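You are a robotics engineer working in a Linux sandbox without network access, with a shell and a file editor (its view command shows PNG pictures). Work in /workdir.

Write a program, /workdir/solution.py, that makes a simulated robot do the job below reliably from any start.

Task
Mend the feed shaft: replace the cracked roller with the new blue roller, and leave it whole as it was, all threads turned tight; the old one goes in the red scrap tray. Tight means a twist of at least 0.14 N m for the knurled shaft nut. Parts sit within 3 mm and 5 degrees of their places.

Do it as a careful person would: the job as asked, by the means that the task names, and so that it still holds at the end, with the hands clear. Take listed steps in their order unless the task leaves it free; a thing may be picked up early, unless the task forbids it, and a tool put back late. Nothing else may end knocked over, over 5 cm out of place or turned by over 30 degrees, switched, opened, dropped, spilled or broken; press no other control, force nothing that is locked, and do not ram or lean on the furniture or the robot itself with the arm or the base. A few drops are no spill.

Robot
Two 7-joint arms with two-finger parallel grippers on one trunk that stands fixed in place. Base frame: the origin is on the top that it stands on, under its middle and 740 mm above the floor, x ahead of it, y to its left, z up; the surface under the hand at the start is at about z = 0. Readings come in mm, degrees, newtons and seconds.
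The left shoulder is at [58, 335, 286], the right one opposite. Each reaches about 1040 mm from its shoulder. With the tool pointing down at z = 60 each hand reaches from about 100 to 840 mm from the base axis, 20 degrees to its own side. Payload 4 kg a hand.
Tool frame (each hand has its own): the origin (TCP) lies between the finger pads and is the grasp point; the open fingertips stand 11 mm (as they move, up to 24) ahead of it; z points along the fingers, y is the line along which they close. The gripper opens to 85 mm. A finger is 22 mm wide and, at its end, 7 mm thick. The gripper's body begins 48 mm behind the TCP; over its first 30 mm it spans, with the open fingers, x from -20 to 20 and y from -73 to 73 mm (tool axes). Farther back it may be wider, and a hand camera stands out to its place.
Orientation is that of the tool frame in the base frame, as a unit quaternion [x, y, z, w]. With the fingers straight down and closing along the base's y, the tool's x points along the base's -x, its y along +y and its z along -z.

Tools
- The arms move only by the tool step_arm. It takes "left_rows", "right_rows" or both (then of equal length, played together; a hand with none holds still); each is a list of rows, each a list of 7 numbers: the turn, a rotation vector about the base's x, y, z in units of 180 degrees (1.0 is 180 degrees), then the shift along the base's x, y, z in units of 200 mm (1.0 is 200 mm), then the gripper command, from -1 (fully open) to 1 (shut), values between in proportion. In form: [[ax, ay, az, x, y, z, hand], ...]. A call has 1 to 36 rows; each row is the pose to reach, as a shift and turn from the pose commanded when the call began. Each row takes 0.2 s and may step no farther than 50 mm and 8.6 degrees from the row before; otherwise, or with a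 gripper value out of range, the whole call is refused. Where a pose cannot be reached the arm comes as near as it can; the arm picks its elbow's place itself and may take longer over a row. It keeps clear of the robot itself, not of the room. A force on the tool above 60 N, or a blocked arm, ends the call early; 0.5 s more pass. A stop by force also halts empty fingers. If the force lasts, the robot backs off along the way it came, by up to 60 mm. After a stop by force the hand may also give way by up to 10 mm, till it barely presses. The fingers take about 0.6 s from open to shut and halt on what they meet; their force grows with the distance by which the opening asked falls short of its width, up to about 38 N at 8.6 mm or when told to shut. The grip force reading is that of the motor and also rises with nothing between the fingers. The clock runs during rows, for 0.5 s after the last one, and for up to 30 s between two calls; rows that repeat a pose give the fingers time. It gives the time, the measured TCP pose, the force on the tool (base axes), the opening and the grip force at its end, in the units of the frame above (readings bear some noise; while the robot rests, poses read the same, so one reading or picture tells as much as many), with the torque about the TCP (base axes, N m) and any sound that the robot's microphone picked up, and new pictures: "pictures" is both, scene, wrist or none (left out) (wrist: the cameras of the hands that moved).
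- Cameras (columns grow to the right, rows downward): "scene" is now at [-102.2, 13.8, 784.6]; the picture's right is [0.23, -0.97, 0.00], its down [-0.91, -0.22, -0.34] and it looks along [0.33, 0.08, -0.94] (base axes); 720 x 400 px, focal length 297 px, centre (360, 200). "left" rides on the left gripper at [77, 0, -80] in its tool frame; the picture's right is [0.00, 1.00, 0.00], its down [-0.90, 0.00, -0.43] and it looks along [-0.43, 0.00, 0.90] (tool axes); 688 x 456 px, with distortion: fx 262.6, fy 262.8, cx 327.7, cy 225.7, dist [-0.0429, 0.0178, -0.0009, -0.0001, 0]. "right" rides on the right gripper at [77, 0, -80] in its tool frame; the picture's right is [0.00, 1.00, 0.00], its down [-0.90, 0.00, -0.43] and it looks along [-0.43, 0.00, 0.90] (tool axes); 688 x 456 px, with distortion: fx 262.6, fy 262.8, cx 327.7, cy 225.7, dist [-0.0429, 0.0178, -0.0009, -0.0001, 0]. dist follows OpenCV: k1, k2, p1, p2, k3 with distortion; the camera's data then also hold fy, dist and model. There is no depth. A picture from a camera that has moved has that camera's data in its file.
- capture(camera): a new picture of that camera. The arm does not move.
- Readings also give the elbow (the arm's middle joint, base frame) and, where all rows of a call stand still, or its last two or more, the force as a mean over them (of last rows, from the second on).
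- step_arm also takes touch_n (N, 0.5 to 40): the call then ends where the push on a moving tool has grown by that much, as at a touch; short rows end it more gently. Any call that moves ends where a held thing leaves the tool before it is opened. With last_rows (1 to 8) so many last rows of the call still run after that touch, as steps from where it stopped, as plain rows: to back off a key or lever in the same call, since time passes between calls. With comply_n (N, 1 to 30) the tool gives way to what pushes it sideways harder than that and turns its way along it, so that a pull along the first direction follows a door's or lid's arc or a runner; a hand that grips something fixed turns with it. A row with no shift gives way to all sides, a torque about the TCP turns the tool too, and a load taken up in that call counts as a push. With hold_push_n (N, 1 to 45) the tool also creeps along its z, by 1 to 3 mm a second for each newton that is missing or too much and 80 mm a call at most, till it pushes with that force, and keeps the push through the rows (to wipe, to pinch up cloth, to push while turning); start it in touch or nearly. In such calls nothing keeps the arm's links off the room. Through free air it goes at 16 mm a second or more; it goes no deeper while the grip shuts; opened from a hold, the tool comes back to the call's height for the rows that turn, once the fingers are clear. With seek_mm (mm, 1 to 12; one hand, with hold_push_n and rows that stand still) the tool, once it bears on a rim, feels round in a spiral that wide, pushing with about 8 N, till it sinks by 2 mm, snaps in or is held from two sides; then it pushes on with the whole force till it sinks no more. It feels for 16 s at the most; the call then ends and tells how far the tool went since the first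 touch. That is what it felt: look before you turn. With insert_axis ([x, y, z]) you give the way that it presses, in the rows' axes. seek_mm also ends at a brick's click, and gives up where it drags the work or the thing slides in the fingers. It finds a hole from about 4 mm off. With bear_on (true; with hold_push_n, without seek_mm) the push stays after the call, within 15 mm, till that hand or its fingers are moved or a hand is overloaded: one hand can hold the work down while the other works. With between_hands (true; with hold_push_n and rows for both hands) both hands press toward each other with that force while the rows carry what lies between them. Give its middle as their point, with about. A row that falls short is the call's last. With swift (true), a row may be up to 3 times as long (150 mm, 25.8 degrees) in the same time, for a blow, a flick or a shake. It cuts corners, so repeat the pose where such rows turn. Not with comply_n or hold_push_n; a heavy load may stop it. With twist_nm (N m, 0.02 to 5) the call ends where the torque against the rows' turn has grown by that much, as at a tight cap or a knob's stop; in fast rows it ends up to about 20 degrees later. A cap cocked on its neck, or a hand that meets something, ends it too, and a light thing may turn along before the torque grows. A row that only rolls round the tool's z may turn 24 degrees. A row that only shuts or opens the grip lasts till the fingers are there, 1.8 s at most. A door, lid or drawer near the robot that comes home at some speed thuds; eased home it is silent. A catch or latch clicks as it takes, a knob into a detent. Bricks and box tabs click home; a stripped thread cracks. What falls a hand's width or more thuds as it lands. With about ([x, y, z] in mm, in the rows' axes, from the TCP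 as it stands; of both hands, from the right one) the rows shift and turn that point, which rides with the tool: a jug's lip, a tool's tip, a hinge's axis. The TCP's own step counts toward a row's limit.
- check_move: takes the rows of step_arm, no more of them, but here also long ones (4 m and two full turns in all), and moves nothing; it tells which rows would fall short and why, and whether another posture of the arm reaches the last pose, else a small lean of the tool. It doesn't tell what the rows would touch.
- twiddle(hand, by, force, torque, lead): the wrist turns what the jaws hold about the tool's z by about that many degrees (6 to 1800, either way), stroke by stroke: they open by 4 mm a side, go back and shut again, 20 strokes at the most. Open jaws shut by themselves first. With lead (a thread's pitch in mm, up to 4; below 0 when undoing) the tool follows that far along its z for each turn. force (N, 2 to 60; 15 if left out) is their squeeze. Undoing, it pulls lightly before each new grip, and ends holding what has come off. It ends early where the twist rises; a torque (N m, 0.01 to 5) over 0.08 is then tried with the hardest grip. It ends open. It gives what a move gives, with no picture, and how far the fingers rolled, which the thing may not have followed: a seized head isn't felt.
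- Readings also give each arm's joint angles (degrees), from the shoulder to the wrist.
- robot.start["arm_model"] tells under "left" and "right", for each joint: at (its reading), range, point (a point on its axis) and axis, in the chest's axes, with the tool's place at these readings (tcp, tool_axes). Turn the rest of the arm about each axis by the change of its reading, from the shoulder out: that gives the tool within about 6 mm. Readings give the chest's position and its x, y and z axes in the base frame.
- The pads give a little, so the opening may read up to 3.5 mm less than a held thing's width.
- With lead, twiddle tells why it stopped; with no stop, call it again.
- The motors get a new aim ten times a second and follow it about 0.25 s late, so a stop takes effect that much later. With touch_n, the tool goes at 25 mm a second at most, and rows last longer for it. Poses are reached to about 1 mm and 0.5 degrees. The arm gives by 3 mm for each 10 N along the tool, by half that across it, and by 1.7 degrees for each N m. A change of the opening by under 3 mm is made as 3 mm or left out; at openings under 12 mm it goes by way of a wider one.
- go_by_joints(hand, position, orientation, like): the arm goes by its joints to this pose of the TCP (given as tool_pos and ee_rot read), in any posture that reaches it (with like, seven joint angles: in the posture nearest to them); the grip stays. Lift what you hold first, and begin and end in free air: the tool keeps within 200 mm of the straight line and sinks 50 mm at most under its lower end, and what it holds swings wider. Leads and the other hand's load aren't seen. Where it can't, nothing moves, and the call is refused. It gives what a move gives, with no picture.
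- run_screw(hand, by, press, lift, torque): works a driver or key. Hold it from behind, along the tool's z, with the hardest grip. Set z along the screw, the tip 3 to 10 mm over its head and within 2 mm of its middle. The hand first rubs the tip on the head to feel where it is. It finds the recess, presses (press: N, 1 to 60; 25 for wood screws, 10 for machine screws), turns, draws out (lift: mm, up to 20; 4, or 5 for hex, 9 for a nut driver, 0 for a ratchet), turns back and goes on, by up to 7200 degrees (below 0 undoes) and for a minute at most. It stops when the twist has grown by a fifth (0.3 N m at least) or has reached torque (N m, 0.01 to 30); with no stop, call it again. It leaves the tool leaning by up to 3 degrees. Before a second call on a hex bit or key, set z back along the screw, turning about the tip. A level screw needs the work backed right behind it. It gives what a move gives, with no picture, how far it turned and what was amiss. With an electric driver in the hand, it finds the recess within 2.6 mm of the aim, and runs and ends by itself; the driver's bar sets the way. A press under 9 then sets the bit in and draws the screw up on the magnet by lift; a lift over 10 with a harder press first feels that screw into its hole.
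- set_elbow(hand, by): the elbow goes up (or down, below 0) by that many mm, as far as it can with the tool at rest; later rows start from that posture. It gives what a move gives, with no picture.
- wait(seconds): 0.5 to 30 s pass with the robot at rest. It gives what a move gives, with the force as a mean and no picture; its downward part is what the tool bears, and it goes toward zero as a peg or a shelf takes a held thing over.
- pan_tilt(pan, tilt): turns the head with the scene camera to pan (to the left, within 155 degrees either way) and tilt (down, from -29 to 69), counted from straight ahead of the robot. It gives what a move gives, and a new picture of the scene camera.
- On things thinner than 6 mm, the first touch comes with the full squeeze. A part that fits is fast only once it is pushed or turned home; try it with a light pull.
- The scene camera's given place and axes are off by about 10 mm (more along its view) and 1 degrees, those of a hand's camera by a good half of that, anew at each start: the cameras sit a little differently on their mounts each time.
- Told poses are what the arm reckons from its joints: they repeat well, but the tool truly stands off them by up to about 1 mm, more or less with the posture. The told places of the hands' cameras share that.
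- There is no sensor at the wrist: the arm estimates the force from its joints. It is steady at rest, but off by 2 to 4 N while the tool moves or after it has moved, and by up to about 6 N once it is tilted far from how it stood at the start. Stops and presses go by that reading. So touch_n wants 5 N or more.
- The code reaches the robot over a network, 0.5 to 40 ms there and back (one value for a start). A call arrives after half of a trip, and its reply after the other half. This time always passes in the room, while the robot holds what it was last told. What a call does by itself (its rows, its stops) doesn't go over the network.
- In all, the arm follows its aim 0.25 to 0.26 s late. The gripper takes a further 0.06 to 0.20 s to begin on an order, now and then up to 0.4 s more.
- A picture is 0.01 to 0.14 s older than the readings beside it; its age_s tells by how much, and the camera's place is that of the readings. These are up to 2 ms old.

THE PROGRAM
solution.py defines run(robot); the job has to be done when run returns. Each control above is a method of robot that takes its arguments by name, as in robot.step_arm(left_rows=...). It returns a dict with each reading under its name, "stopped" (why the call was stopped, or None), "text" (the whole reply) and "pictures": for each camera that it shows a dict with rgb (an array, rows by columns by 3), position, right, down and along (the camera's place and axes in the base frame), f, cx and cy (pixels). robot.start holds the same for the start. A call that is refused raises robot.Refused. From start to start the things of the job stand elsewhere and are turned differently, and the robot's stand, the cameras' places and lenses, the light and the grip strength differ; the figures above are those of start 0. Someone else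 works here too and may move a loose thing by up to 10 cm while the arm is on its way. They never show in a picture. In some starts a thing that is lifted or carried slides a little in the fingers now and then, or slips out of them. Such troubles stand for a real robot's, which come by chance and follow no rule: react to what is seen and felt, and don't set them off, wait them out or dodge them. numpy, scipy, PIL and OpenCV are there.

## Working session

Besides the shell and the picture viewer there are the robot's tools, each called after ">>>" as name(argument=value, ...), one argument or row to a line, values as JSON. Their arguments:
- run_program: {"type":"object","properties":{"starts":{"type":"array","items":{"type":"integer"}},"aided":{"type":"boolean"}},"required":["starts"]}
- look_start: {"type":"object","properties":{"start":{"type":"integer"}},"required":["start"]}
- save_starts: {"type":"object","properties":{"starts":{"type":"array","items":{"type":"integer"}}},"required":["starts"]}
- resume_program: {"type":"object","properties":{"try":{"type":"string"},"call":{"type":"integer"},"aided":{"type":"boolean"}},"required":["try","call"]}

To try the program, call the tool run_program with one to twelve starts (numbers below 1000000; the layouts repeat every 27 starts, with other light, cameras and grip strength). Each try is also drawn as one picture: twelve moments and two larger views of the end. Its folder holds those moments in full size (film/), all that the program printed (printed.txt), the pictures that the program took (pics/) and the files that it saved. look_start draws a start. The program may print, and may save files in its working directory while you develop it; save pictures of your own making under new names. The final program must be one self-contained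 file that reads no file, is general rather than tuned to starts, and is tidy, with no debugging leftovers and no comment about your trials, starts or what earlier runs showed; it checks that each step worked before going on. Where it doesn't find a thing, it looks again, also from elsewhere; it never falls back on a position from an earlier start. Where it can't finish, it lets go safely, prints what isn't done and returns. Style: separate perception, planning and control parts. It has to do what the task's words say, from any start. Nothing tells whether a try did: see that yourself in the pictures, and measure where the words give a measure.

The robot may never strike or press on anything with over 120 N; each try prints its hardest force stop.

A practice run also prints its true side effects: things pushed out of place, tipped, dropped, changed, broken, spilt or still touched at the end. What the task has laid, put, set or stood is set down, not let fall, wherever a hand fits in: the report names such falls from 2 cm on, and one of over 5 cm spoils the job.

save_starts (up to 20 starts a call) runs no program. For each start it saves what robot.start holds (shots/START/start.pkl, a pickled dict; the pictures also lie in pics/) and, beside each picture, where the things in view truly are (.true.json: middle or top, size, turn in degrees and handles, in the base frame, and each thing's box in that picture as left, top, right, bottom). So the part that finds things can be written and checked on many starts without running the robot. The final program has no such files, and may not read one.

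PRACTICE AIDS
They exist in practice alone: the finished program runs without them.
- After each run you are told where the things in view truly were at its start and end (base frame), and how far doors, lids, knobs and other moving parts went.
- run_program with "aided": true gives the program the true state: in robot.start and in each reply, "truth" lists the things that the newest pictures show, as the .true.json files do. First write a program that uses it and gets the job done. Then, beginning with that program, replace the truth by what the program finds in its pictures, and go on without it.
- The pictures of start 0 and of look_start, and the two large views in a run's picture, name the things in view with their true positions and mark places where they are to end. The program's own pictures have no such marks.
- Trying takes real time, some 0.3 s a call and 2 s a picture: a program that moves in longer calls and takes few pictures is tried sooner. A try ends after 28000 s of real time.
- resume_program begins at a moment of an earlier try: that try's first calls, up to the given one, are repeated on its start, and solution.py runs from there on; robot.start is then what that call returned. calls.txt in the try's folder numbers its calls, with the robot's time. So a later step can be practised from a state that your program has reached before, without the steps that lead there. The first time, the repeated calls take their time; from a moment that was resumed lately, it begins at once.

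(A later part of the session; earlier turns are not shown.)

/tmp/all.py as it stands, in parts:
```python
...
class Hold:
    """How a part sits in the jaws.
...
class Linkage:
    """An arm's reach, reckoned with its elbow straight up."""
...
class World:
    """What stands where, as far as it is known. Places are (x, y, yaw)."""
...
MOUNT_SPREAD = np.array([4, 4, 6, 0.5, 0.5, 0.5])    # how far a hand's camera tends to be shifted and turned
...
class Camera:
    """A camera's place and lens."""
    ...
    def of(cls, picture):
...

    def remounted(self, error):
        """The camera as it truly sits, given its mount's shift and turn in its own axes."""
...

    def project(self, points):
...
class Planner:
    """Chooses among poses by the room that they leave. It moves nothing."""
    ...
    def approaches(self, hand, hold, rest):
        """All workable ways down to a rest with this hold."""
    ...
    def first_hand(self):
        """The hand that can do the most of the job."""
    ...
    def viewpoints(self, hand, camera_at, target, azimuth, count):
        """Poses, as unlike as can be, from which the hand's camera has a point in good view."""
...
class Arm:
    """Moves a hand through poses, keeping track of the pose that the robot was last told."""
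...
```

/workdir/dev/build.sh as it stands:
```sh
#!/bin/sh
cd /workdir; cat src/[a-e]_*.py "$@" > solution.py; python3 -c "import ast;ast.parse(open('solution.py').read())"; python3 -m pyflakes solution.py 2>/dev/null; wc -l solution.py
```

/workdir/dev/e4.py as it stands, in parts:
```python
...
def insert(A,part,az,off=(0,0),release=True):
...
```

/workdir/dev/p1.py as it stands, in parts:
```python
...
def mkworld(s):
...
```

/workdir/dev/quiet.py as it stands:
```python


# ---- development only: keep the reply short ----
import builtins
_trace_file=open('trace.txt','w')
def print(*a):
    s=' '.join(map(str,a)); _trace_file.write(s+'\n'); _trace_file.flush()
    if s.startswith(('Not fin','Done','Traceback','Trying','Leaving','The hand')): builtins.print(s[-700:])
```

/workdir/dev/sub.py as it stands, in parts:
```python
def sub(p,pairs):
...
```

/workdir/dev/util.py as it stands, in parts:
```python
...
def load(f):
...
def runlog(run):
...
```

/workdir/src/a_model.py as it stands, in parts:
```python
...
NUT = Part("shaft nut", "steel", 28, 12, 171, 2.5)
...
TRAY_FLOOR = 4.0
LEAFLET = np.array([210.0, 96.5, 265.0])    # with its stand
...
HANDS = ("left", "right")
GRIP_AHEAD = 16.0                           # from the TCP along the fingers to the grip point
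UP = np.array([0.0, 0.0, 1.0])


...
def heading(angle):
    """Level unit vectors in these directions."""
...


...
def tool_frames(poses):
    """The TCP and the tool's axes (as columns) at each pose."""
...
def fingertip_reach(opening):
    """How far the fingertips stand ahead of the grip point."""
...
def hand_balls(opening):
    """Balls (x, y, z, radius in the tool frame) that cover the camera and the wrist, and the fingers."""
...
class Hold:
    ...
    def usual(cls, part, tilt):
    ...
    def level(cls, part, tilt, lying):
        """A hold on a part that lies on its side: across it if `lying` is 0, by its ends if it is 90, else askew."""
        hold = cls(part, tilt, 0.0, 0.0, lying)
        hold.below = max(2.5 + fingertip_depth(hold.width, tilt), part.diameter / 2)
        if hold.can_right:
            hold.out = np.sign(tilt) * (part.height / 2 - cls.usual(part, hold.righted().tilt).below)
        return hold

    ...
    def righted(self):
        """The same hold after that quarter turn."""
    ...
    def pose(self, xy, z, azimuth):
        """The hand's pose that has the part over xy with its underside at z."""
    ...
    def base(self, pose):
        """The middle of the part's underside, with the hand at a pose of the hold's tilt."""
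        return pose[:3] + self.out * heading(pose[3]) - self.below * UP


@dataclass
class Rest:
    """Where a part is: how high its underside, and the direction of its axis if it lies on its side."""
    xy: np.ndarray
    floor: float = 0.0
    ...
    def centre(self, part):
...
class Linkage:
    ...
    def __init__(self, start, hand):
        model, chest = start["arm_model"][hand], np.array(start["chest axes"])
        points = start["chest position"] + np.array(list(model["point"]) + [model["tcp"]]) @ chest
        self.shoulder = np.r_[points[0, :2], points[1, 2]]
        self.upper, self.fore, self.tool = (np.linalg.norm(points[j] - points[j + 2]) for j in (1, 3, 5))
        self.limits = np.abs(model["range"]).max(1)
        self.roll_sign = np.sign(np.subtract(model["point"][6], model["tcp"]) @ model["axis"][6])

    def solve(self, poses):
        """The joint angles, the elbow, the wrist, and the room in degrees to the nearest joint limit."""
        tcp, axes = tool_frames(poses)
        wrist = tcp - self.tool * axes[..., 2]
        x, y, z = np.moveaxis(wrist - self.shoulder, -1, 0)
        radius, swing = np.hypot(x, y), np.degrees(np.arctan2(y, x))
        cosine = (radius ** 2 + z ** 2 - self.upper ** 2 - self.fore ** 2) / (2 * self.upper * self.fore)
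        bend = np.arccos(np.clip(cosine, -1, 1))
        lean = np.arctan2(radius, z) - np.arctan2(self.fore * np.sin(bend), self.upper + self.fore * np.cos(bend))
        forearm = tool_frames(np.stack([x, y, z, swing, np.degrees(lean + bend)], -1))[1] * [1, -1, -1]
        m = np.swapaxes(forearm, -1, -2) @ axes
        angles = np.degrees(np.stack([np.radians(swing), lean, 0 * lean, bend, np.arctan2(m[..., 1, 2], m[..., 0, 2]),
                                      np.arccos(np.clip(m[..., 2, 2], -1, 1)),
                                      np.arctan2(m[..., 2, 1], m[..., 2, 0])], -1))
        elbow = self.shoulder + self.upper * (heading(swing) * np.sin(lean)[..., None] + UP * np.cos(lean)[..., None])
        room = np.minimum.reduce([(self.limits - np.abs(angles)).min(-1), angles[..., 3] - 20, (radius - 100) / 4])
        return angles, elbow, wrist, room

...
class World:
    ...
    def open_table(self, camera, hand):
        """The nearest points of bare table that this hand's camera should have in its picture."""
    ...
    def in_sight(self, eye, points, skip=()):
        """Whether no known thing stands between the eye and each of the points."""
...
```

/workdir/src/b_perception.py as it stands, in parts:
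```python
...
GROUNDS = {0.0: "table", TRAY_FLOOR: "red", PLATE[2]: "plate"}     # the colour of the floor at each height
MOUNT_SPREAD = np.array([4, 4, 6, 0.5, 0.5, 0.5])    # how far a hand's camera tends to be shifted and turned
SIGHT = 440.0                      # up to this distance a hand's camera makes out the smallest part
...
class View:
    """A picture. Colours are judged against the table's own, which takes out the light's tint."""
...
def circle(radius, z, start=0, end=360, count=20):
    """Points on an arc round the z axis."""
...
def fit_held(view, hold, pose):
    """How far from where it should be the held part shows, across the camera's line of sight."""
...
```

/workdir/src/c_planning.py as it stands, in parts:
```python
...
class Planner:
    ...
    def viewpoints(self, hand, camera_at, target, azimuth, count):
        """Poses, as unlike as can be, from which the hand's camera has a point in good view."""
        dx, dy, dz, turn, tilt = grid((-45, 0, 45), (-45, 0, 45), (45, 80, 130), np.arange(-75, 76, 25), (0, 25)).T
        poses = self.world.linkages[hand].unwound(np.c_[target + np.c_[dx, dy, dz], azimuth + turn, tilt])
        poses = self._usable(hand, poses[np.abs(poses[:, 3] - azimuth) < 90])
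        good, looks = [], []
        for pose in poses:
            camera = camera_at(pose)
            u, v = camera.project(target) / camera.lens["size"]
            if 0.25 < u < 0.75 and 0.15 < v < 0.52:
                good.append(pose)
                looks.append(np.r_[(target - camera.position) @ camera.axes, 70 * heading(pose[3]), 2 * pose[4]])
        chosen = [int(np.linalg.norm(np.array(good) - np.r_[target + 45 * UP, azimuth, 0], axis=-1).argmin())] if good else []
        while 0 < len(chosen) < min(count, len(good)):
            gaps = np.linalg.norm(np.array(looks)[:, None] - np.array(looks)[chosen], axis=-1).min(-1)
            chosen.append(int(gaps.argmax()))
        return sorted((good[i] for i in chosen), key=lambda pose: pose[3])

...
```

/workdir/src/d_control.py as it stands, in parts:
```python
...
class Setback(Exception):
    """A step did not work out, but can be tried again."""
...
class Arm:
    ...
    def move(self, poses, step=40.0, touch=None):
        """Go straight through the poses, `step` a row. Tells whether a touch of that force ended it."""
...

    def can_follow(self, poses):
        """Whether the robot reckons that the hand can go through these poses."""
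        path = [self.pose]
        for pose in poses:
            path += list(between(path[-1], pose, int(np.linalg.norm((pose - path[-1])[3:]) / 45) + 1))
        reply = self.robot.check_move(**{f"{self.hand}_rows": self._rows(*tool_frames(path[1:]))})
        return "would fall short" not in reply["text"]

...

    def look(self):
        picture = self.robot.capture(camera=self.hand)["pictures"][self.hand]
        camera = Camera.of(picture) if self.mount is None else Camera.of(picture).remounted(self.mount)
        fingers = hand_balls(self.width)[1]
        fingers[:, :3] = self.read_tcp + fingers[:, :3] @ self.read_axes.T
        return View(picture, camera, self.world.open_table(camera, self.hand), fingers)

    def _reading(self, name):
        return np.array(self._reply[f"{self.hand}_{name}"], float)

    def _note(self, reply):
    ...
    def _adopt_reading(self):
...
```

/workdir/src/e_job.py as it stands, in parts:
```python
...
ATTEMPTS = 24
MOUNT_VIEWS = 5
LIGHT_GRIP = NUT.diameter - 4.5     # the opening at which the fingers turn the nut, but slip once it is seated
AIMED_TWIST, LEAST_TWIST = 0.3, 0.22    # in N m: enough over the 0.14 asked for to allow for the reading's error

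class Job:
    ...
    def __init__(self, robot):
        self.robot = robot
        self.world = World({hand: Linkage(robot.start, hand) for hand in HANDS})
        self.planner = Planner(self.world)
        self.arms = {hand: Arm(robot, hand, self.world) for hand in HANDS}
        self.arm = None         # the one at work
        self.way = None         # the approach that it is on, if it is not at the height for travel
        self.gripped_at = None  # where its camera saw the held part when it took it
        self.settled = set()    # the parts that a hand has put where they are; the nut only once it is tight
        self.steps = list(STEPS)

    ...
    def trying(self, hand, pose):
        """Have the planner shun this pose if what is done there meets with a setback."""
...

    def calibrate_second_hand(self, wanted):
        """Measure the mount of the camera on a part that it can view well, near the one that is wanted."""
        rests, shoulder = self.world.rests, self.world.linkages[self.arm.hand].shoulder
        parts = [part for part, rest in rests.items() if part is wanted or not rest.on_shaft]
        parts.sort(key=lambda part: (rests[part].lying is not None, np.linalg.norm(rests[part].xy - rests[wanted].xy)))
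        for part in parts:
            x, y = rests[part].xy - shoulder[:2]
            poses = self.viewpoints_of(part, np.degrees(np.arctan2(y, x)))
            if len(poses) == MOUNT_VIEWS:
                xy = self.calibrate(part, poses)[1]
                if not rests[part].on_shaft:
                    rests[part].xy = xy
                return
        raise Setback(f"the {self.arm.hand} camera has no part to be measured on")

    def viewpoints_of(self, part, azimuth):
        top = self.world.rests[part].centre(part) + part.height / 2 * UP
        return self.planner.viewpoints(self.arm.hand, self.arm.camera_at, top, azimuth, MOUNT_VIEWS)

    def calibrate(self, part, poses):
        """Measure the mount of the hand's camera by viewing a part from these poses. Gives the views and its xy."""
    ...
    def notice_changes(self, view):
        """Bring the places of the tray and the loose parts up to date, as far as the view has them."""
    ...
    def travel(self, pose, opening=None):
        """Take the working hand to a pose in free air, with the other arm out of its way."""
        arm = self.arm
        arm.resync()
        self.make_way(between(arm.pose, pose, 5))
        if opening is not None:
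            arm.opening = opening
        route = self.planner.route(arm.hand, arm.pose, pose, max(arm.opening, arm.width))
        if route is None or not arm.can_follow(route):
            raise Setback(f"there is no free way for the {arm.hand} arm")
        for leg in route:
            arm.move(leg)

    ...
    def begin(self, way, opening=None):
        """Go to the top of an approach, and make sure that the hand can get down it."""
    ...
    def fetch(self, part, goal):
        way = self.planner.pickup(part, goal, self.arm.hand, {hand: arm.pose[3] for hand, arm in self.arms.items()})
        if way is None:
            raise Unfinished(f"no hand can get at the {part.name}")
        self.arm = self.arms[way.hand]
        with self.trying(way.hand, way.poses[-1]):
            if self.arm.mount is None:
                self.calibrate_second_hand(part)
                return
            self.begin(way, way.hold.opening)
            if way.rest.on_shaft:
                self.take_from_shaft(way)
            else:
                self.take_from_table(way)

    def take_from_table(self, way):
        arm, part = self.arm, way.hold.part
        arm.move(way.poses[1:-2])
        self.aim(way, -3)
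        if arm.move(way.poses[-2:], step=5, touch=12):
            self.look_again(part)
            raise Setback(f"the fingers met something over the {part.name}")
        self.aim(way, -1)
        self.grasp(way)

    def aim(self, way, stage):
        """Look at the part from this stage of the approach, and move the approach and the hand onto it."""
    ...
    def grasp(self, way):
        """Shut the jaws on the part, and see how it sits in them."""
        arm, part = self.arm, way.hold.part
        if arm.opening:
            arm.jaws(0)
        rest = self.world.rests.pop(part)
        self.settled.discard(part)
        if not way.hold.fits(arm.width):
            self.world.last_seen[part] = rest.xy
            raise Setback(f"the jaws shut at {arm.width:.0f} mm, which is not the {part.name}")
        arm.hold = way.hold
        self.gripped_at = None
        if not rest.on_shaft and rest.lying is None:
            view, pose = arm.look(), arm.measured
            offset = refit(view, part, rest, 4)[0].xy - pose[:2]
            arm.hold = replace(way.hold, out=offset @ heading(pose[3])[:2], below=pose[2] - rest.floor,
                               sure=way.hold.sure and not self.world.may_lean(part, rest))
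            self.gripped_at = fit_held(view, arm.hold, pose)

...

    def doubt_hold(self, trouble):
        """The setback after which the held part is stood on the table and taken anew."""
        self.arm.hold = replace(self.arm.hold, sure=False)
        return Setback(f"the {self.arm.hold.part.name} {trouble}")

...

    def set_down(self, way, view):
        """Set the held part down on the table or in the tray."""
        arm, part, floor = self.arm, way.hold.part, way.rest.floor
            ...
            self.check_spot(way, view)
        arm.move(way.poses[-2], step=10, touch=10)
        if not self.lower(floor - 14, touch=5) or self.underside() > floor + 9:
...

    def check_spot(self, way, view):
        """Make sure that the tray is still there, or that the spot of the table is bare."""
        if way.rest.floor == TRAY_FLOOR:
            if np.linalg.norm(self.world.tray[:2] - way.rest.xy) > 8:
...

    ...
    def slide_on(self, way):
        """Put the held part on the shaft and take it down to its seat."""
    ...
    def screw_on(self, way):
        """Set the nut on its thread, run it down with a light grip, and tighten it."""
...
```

View /workdir/pics/m.png

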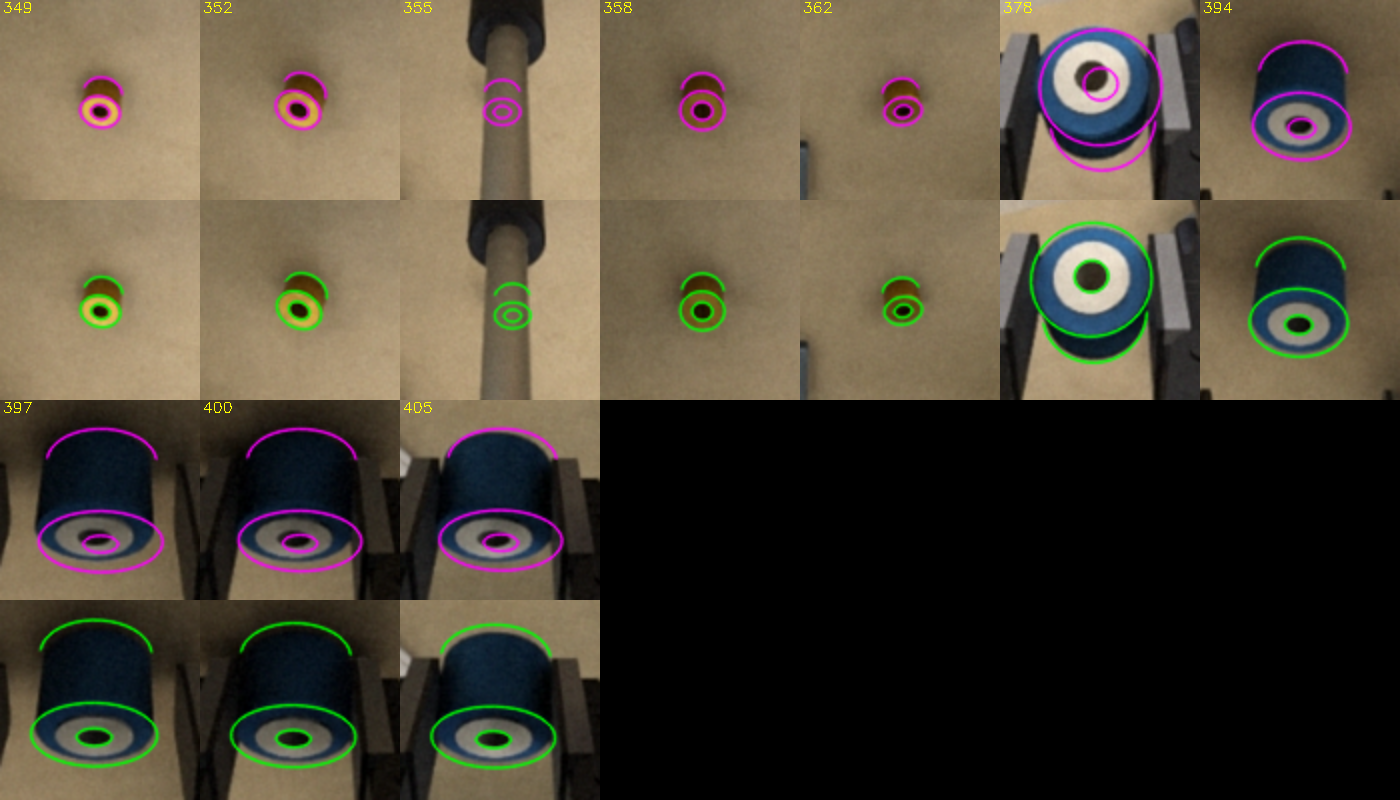

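```bash
cd /workdir && cat > dev/t11.py <<'E'
exec(open('/workdir/dev/scene.py').read())
def jac(cam,t): return np.array([cam.remounted(v[:6]).project(t+v[6:])-cam.project(t) for v in np.eye(9)*.1]).T/.1
def pred(cams,t):
    info=np.diag(1/np.r_[MOUNT_SPREAD,50,50,.7]**2)+sum(jac(c,t).T@jac(c,t) for c in cams)/.7**2
    C=np.linalg.inv(info); return np.sqrt(np.diag(C))
for run in sys.argv[1:]:
    L=util.runlog(run); grp={}
    for n,e in L.items():
        if e['call']=='capture' and 'calibrate' in e['stack']: grp.setdefault(e['kw']['camera'],[]).append(Camera.of(util.load(list(e['files'].values())[0])))
    txt=open(run+('/trace.txt' if os.path.exists(run+'/trace.txt') else '/printed.txt')).read()
    for k,((h,cams),m) in enumerate(zip(grp.items(),re.finditer(r'calibrate (\[.*?\]) \[(.*?)\]',txt))):
        t=np.r_[np.array(m[2].split(),float),177 if k==0 else 7]
        print(run[-3:],h,pred(cams,t),[round(np.linalg.norm(c.position-t)) for c in cams])
E
python3 dev/t11.py runs/018_start20[01789] runs/018_start214 runs/020_start222
```

```text
200 left [1.12 1.18 1.08 0.28 0.27 0.23 0.35 0.35 0.66] [251, 244, 151, 214, 260]
201 left [1.11 1.18 1.02 0.28 0.27 0.22 0.33 0.34 0.66] [244, 241, 149, 263, 207]
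207 left [1.09 1.23 0.94 0.31 0.26 0.23 0.43 0.44 0.67] [250, 153, 215, 215, 260]
208 left [1.16 1.23 1.25 0.29 0.28 0.25 0.33 0.34 0.66] [267, 239, 158, 250, 231]
209 left [1.08 1.17 0.91 0.29 0.27 0.22 0.3  0.29 0.65] [257, 227, 152, 257, 202]
214 right [1.14 1.17 1.25 0.28 0.27 0.24 0.32 0.34 0.66] [242, 251, 152, 239, 260]
222 right [1.17 1.23 1.23 0.29 0.28 0.24 0.34 0.36 0.66] [255, 231, 156, 235, 263]
222 left [1.88 1.96 1.69 0.42 0.4  0.37 0.55 0.47 0.69] [240, 231, 258, 220, 253]
```

```bash
cd /workdir && cat > /tmp/e.py <<'E'
import sys; sys.path.insert(0,'dev')
from sub import sub
sub('src/a_model.py',[
('''        if hold.can_right:
            hold.out = np.sign(tilt) * (part.height / 2 - cls.usual(part, hold.righted().tilt).below)
''','''        if hold.can_right:      # toward the end that will be up, but with the part's middle still between the pads
            cos, sin, _ = heading(abs(tilt))
            most = (fingertip_reach(hold.width) - 2 - (hold.below - part.diameter / 2) * cos) / sin
            hold.out = -np.sign(tilt) * min(cls.usual(part, hold.righted().tilt).below - part.height / 2, most)
'''),
('''        room = np.minimum.reduce([(self.limits - np.abs(angles)).min(-1), angles[..., 3] - 20, (radius - 100) / 4])
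''','''        straightness = angles[..., [3, 5]].min(-1) - 20
        room = np.minimum.reduce([(self.limits - np.abs(angles)).min(-1), straightness, (radius - 100) / 4])
'''.replace('straightness','bends')),
('''        self.limits = np.abs(model["range"]).max(1)
''','''        self.limits = np.abs(model["range"]).max(1)
        self.limits[4] = FOREARM_ROLL
'''),
('''UP = np.array([0.0, 0.0, 1.0])
''','''FOREARM_ROLL = 120.0                        # beyond this the wrist is bent the wrong way round
UP = np.array([0.0, 0.0, 1.0])
'''),
])
sub('src/b_perception.py',[("np.array([4, 4, 6, 0.5, 0.5, 0.5])    #","np.array([4, 4, 9, 0.5, 0.5, 0.5])    #")])
sub('src/c_planning.py',[
('''            if 0.25 < u < 0.75 and 0.15 < v < 0.52:
''','''            if 0.25 < u < 0.75 and 0.15 < v < 0.52 and self.world.in_sight(camera.position, rim, HANDS).all():
'''),
('''        good, looks = [], []
''','''        good, looks, rim = [], [], target + circle(10, 3, count=8)
'''),
])
sub('src/d_control.py',[
(('    def look(self):','    def _reading'),'''    def look(self, at_held=False):
        """A view from the hand's camera. A held part counts as being in the way, unless the look is meant for it."""
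        picture = self.robot.capture(camera=self.hand)["pictures"][self.hand]
        camera = Camera.of(picture) if self.mount is None else Camera.of(picture).remounted(self.mount)
        balls = hand_balls(self.width)[1]
        balls[:, :3] = self.read_tcp + balls[:, :3] @ self.read_axes.T
        if self.hold and not at_held:
            balls = np.vstack([balls, self.hold.ball(self.measured)])
        return View(picture, camera, self.world.open_table(camera, self.hand), balls)

'''),
('''    def can_follow(self, poses):''','''    def right_wrist(self):
        """If the wrist has come to be bent the wrong way round, turn it over, high above the table."""
        joints = self._reading("joint angles")
        if joints[5] < 0 or abs(joints[4]) > FOREARM_ROLL:
            self.move(np.r_[self.pose[:2], LEAFLET[2] + 130, self.pose[3:]])
            tcp, axes = tool_frames(np.r_[self.pose[:3], self.world.linkages[self.hand].solve(self.pose)[0][0], 0])
            try:
                self._note(self.robot.go_by_joints(hand=self.hand, position=tcp.tolist(), like=[*joints[:4], 0, 90, 0],
                                                   orientation=Rotation.from_matrix(axes).as_quat().tolist()))
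            except self.robot.Refused:
                raise Setback(f"the {self.hand} wrist cannot be turned over") from None
            self._adopt_reading()

    def can_follow(self, poses):'''),
])
sub('src/a_model.py',[
('''        return pose[:3] + self.out * heading(pose[3]) - self.below * UP
''','''        return pose[:3] + self.out * heading(pose[3]) - self.below * UP

    def ball(self, pose):
        """A ball (x, y, z, radius) round the part."""
        *xy, z = self.base(pose)
        return np.r_[Rest(xy, z, self.lying).centre(self.part), np.hypot(self.part.diameter, self.part.height) / 2 + 3]
'''),
])
sub('src/e_job.py',[
("view, pose = arm.look(), arm.measured","view, pose = arm.look(at_held=True), arm.measured"),
(('''        with self.trying(way.hand, way.poses[-1]):
            self.begin(way)
''','''    def doubt_hold'''),'''        with self.trying(way.hand, way.poses[-1]):
            self.begin(way)
            if not way.rest.on_shaft:
                self.set_down(way)
                return
        self.check_hold()
        if way.hold.part is NUT:
            self.screw_on(way)
        else:
            self.slide_on(way)

    def check_hold(self):
        """Make sure that the part sits in the jaws as when it was taken. Each time that it does not, allow more."""
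        arm, part = self.arm, self.arm.hold.part
        if self.gripped_at is not None:
            slid = abs(fit_held(arm.look(at_held=True), arm.hold, arm.measured) - self.gripped_at)
            if slid > SLIDE * (1 + self.slides.count(part)):
                self.slides.append(part)
                raise self.doubt_hold("has slid in the fingers")

'''),
(('    def set_down(self, way, view):','        arm.move(way.poses[-2], step=10, touch=10)'),'''    def set_down(self, way):
        """Set the held part down on the table or in the tray."""
        arm, part, floor = self.arm, way.hold.part, way.rest.floor
        self.check_spot(way)
        arm.move(way.poses[1:-2])
        if floor == TRAY_FLOOR:
            self.check_spot(way)
'''),
('''    def check_spot(self, way, view):
        """Make sure that the tray is still there, or that the spot of the table is bare."""
''','''    def check_spot(self, way):
        """Make sure that the tray is still there, or that the spot of the table is bare."""
        view = self.arm.look()
        self.notice_changes(view)
'''),
('''        self.settled = set() ''','''        self.slides = []        # the parts that were seen to have slid in the fingers
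        self.settled = set() '''),
('''MOUNT_VIEWS = 5
''','''MOUNT_VIEWS = 5
SLIDE = 1.3                         # a part that has slid farther in the fingers is set down and taken anew
'''),
('''        if route is None or not arm.can_follow(route):
            raise''','''        if route is None or not arm.can_follow(route):
            arm.right_wrist()
            raise'''),
(('    def calibrate_second_hand','    def viewpoints_of'),'''    def calibrate_second_hand(self, wanted):
        """Measure the mount of the camera on a part that it can view from close by, near the one that is wanted."""
        rests, shoulder, choices = self.world.rests, self.world.linkages[self.arm.hand].shoulder, []
        for part, rest in rests.items():
            x, y = rest.xy - shoulder[:2]
            poses = self.viewpoints_of(part, np.degrees(np.arctan2(y, x))) if part is wanted or not rest.on_shaft else []
            if len(poses) == MOUNT_VIEWS:
                cost = (min(pose[2] for pose in poses) - rest.centre(part)[2] + 100 * (rest.lying is not None)
                        + np.linalg.norm(rest.xy - rests[wanted].xy) / 20)
                choices.append((cost, part, poses))
        if not choices:
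            raise Setback(f"the {self.arm.hand} camera has no part to be measured on")
        _, part, poses = min(choices, key=lambda choice: choice[0])
        xy = self.calibrate(part, poses)[1]
        if not rests[part].on_shaft:
            rests[part].xy = xy

'''),
('''        top = self.world.rests[part].centre(part) + part.height / 2 * UP
''','''        rest = self.world.rests[part]
        top = np.r_[rest.xy, 2 * rest.centre(part)[2] - rest.floor]
'''),
])
E
python3 /tmp/e.py; dev/build.sh dev/tail.py dev/drop2.py dev/quiet.py; cat dev/p1.py; cat dev/r2.py | head -30
```

```text
2035 solution.py
# offline planner check on the true layouts
exec(open('/workdir/dev/ld.py').read())
def mkworld(s):
    st=start(s); L=layout(s); w=World({h:Linkage(st,h) for h in HANDS})
    w.shaft,w.tray,w.leaflet=L['shaft'],L['tray'],L['leaflet']; y=L['shaft'][2]
    w.table=np.r_[placed(L['shaft'],np.array([[0,122.,0]]))[0][:2],y]
    if s==18: w.table=np.array([285,-190,-46.])
    if s==19: w.table=np.array([208,-50,-48.])
    w.rests={p:w.on_shaft(p.seat) for p in STACK}; w.rests[SPARE]=Rest(L['spare'][:2]); poses={}
    for h in HANDS:
        R=Rotation.from_quat(st[h+'_ee_rot']).as_matrix(); t=np.array(st[h+'_tool_pos']); w.arms[h]=(np.array(st[h+'_elbow']),t,R)
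        poses[h]=w.linkages[h].unwound(pose_of(t,R),st[h+'_joint angles'][6])
    return st,w,poses
if __name__=='__main__':
  for s in map(int,sys.argv[1:]):
    t0=time.time(); st,w,poses=mkworld(s); P=Planner(w); hand=P.first_hand(); out=[]
    def setpose(h,p):
        poses[h]=p; t,R=tool_frames(p); w.arms[h]=(w.linkages[h].solve(p)[1],t,R)
    def go(way,op):
        h=way.hand; o=other(h); sweep=[way.poses[-1]+[0,0,0,k*way.stroke,0] for k in (-1,1) if way.stroke]
        for c in P.retreats(o,poses[o],np.vstack([between(poses[h],way.poses[0],5),way.poses,*sweep])):
            r=P.route(o,poses[o],c,85)
            if r: out.append(f'[park {o} {c.round()} legs{len(r)}]'); setpose(o,c); break
        r=P.route(h,poses[h],way.poses[0],op); setpose(h,way.poses[0])
        return f"{h[0]}{way.azimuth:.0f}/{way.hold.tilt:.0f} r{P.room_along(way):.0f}"+(f' ±{way.stroke:.0f}' if way.stroke else '')+(' NOROUTE' if r is None else ' via' if len(r)>1 else '')
    for part,goal in STEPS:
        for k in range(3):
            way=P.pickup(part,goal,hand,{h:poses[h][3] for h in HANDS})
            if way is None: out.append(part.name+' NOPICK'); break
            hand=way.hand; a=go(way,way.hold.opening); del w.rests[part]
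            put=P.putdown(hand,way.hold,goal,poses[hand])
            if put is None: out.append(part.name+' NOPUT'); break
            b=go(put,part.diameter); w.rests[part]=put.rest
            out.append(f"{part.name.split()[-1][:3]}:{a}>{b}"+('' if put.rest.on_shaft or put.rest.floor else f'@{put.rest.xy.round()}'))
            if goal=='table' or put.rest.on_shaft or put.rest.floor: break
    print(s,f'{time.time()-t0:.0f}s',' | '.join(out))
import sys,pickle,json; sys.path.insert(0,'/workdir/dev'); import util
exec(open('/workdir/runs/014_start150/solution.py').read().split('# ---- development only')[0])
np.set_printoptions(suppress=True,precision=1,linewidth=200)
class R:
    start=pickle.load(open('/workdir/shots/15/start.pkl','rb'))
    def check_move(s,**k): raise SystemExit('check_move '+str(list(k)))
L=util.runlog('/workdir/runs/014_start150'); job=Job(R()); w=job.world
for h,a in job.arms.items():
    n=max(n for n,e in L.items() if e['call']=='step_arm' and h+'_rows' in e['kw']); a._note(L[n]['reply']); a._adopt_reading(); print(h,n,a.pose,a.width)
w.shaft=np.array([193.8,207.7,83.]); w.tray=np.array([198,-83.3,83]); w.leaflet=np.array([495,205,-95.]); w.table=np.array([318,190.5,264.7])
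w.rests={SPARE:Rest(np.array([92.8,-15.3]),0.,134.),SPACER:Rest(np.array([259.,46])),ROLLER:Rest(np.array([100.,120])),BUSH:Rest(np.array([281.,119])),PULLEY:Rest(np.array([188.,97])),NUT:Rest(np.array([288.,194])),CRACKED:Rest(np.array([198.,-83]),4.)}
job.arm=job.arms['right']; job.arm.mount=np.zeros(6)
for nm in ('retreats','route','viewpoints','pickup'):
    def wrapf(nm,f=getattr(Planner,nm)):
        def g(s,*a): r=f(s,*a); print(nm,a[0] if nm!='pickup' else '',a[1:3] if nm=='route' else '',r if nm!='pickup' else r.poses[-1]); return r
        return g
    setattr(Planner,nm,wrapf(nm))
job.fetch(SPARE,'shaft')
```

```bash
cd /workdir && (python3 dev/p1.py $(seq 0 13) > /tmp/pa.txt 2>&1 & python3 dev/p1.py $(seq 14 26) > /tmp/pb.txt 2>&1; wait); cat /tmp/pa.txt /tmp/pb.txt | awk '{n=gsub(/>/,">"); printf "%s %s moves=%d %s; ", $1,$2,n,(/NO|Error/?"BAD":"")}'; echo; cat > dev/p4.py <<'E'
exec(open('/workdir/dev/p1.py').read().split("if __name__")[0])
for s in range(27):
    st,w,poses=mkworld(s); P=Planner(w); hand=P.first_hand()
    class R: start=st
    arm=Arm(R,hand,w); az=min(P.approaches(hand,Hold.usual(NUT,0),w.rests[NUT]),key=lambda a:a.cost).azimuth
    a=P.viewpoints(hand,arm.camera_at,np.r_[w.shaft[:2],265],az,5); b=P.viewpoints(hand,arm.camera_at,np.r_[w.shaft[:2],183],az,5)
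    print(s,len(a),len(b),min(p[2] for p in b),end='; ')
E
python3 dev/p4.py
cat > dev/x4.py <<'E'

def run(robot):
    np.set_printoptions(suppress=True,precision=1)
    import pickle
    st=dict(robot.start); st['pictures']={h:robot.capture(camera=h)['pictures'][h] for h in HANDS}
    if 'arm_model' not in st: st['arm_model']=ARM_MODEL
    class R:
        start=st; Refused=robot.Refused
        def __getattr__(s,n): return getattr(robot,n)
    w=World({h:Linkage(st,h) for h in HANDS}); arm=Arm(R(),'left',w)
    print(arm.pose,arm._reading('joint angles'))
    arm.right_wrist(); print(arm._reply['text'][:600])
    print(arm.pose,arm._reading('joint angles'))
    print(arm.can_follow([np.array([230,-200,259,-80.,0])]))
E
python3 -c "
import pickle;print('ARM_MODEL =',repr(pickle.load(open('shots/5/start.pkl','rb'))['arm_model']))" >> dev/x4.py; dev/build.sh dev/x4.py; sed -n 508,514p runs/020_start221/calls.txt | cut -c1-100
```

```text
0 4s moves=13 ; 1 4s moves=12 ; 2 4s moves=12 ; 3 4s moves=12 ; 4 4s moves=12 ; 5 4s moves=12 ; 6 4s moves=12 ; 7 4s moves=12 ; 8 5s moves=12 ; 9 4s moves=12 ; 10 4s moves=12 ; 11 4s moves=12 ; 12 4s moves=12 ; 13 4s moves=12 ; 14 4s moves=12 ; 15 4s moves=12 ; 16 5s moves=12 ; 17 4s moves=12 ; 18 4s moves=12 ; 19 4s moves=12 ; 20 4s moves=12 ; 21 4s moves=12 ; 22 4s moves=12 ; 23 4s moves=12 ; 24 4s moves=12 ; 25 5s moves=12 ; 26 4s moves=12 ; 
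0 5 5 228.0; 1 5 5 228.0; 2 5 5 228.0; 3 5 5 228.0; 4 5 5 228.0; 5 5 5 228.0; 6 5 5 228.0; 7 5 5 228.0; 8 5 5 228.0; 9 5 5 228.0; 10 5 5 228.0; 11 5 5 228.0; 12 5 5 228.0; 13 5 5 228.0; 14 5 5 228.0; 15 5 5 228.0; 16 5 5 228.0; 17 5 5 228.0; 18 5 5 228.0; 19 5 5 228.0; 20 5 5 228.0; 21 5 5 228.0; 22 5 5 228.0; 23 5 5 228.0; 24 5 5 228.0; 25 5 5 228.0; 26 5 5 228.0; 1965 solution.py
508 689.8 s wait
509 689.9 s check_move
510 691.6 s step_arm
511 691.6 s check_move
512 692.0 s check_move
513 692.1 s check_move
514 693.4 s step_arm
```

>>> resume_program(
  try="020_start221",
  call=510,
  aided=true,
)

```text
start 221: the program crashed; ended at 693 s after 4 calls; force stops 0; side effects: none; picture: runs/021_start221/film.png
truly, at the start (base frame, mm): drive gear middle [141.0, 55.0, 41.0], turned -94.0 degrees; blue roller middle [200.0, 20.0, 12.0], turned -103.0 degrees; long spacer middle [141.0, 55.0, 103.0], turned -94.0 degrees; blue roller middle [141.0, 55.0, 132.0], turned -94.0 degrees; belt pulley middle [141.0, 55.0, 164.0], turned -94.0 degrees; knurled shaft nut middle [141.0, 55.0, 177.0], turned -94.0 degrees; cracked roller middle [141.0, 55.0, 74.0], turned -94.0 degrees; feed scrap top [141.0, -94.0, 4.0], turned 82.0 degrees; leaflet middle [436.0, 15.0, 133.0], turned -89.0 degrees; red scrap tray middle [141.0, -94.0, 15.0], turned 82.0 degrees
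truly, at the end (base frame, mm): drive gear middle [141.0, 55.0, 41.0], turned -94.0 degrees; blue roller middle [141.0, 55.0, 74.0], turned -105.0 degrees; blue roller middle [141.0, 55.0, 132.0], turned -74.0 degrees; brass bush middle [249.0, -263.0, 8.0], turned 53.0 degrees; belt pulley middle [320.0, -138.0, 6.0], turned 140.0 degrees; knurled shaft nut middle [269.0, -60.0, 6.0], turned -43.0 degrees; cracked roller middle [139.0, -94.0, 16.0], turned -94.0 degrees; feed scrap top [141.0, -94.0, 4.0], turned 83.0 degrees; red scrap tray middle [141.0, -94.0, 15.0], turned 83.0 degrees
[ 234.8 -252.   229.   -30.8  -45.1] [ -73.5  -32.4 -154.9   96.  -136.4  -35.4   90.7]
Traceback (most recent call last):
  File "solution.py", line 1962, in run
    arm.right_wrist(); print(arm._reply['text'][:600])
    ~~~~~~~~~~~~~~~^^
  File "solution.py", line 1329, in right_wrist
    raise Setback(f"the {self.hand} wrist cannot be turned over") from None
<run_path>.Setback: the left wrist cannot be turned over
```

```bash
cd /workdir && python3 - <<'E'
s=open('dev/x4.py').read()
a=s.index("    arm.right_wrist()"); b=s.index("ARM_MODEL =")
s=s[:a]+'''    arm.move(np.r_[arm.pose[:2],395,arm.pose[3:]]); q=arm._reading('joint angles'); print(arm.pose,q)
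    sw=w.linkages['left'].solve(arm.pose)[0][0]
    for pose in (np.r_[arm.pose[:3],sw,0],np.r_[w.linkages['left'].shoulder[:2]+450*heading(sw)[:2],395,sw,0],np.r_[w.linkages['left'].shoulder[:2]+350*heading(sw)[:2],350,sw,0]):
        tcp,axes=tool_frames(pose); print(pose,w.linkages['left'].solve(pose)[0])
        try:
            r=robot.go_by_joints(hand='left',position=tcp.tolist(),like=[*map(float,q[:4]),0,90,0],orientation=Rotation.from_matrix(axes).as_quat().tolist())
            arm._note(r); arm._adopt_reading(); print(arm.pose,arm._reading('joint angles'),r['text'][:200]); break
        except robot.Refused as e: print('refused',e)
    print(arm.can_follow([np.array([230,-200,259,-80.,0])]))
'''+s[b:]
open('dev/x4.py','w').write(s)
E
dev/build.sh dev/x4.py
```

```text
1971 solution.py
```

>>> resume_program(
  try="020_start221",
  call=510,
  aided=true,
)

```text
start 221: the program ran to its end; ended at 703 s after 6 calls; force stops 0; side effects: none; picture: runs/022_start221/film.png
truly, at the start (base frame, mm): drive gear middle [141.0, 55.0, 41.0], turned -94.0 degrees; blue roller middle [200.0, 20.0, 12.0], turned -103.0 degrees; long spacer middle [141.0, 55.0, 103.0], turned -94.0 degrees; blue roller middle [141.0, 55.0, 132.0], turned -94.0 degrees; belt pulley middle [141.0, 55.0, 164.0], turned -94.0 degrees; knurled shaft nut middle [141.0, 55.0, 177.0], turned -94.0 degrees; cracked roller middle [141.0, 55.0, 74.0], turned -94.0 degrees; feed scrap top [141.0, -94.0, 4.0], turned 82.0 degrees; leaflet middle [436.0, 15.0, 133.0], turned -89.0 degrees; red scrap tray middle [141.0, -94.0, 15.0], turned 82.0 degrees
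truly, at the end (base frame, mm): drive gear middle [141.0, 55.0, 41.0], turned -94.0 degrees; blue roller middle [141.0, 55.0, 74.0], turned -105.0 degrees; blue roller middle [141.0, 55.0, 132.0], turned -74.0 degrees; brass bush middle [249.0, -263.0, 8.0], turned 53.0 degrees; belt pulley middle [320.0, -138.0, 6.0], turned 140.0 degrees; knurled shaft nut middle [269.0, -60.0, 6.0], turned -43.0 degrees; cracked roller middle [139.0, -94.0, 16.0], turned -94.0 degrees; feed scrap top [141.0, -94.0, 4.0], turned 83.0 degrees; red scrap tray middle [141.0, -94.0, 15.0], turned 83.0 degrees
[ 234.8 -252.   229.   -30.8  -45.1] [ -73.5  -32.4 -154.9   96.  -136.4  -35.4   90.7]
[ 234.8 -252.   395.   -30.8  -45.1] [ -73.4  -23.  -154.1   77.7 -149.3  -56.3  114.4]
[ 234.8 -252.   395.   -92.8    0. ] [-73.3  54.4   0.    0.   -0.  125.6 -19.6]
refused it found no way there; nothing moved
[  37.6 -119.5  395.   -92.8    0. ] [-92.8  19.1   0.   64.1   0.   96.8  -0. ]
[  37.  -120.   394.7  -92.8   -0.2] [ -71.5  -20.9 -149.5   63.7  -10.5   97.8   11.7] t: 703.2
left_tool_pos: [37.0, -119.9, 410.7]
left_ee_rot: [-0.69, 0.724, -0.002, -0.001]
left_wrist_force: [-1.0, -3.5, -0.6]
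left_moment: [0.49, -0.21, 0.04]
left_grip_width: 85.0
left_finger_force:
True
```

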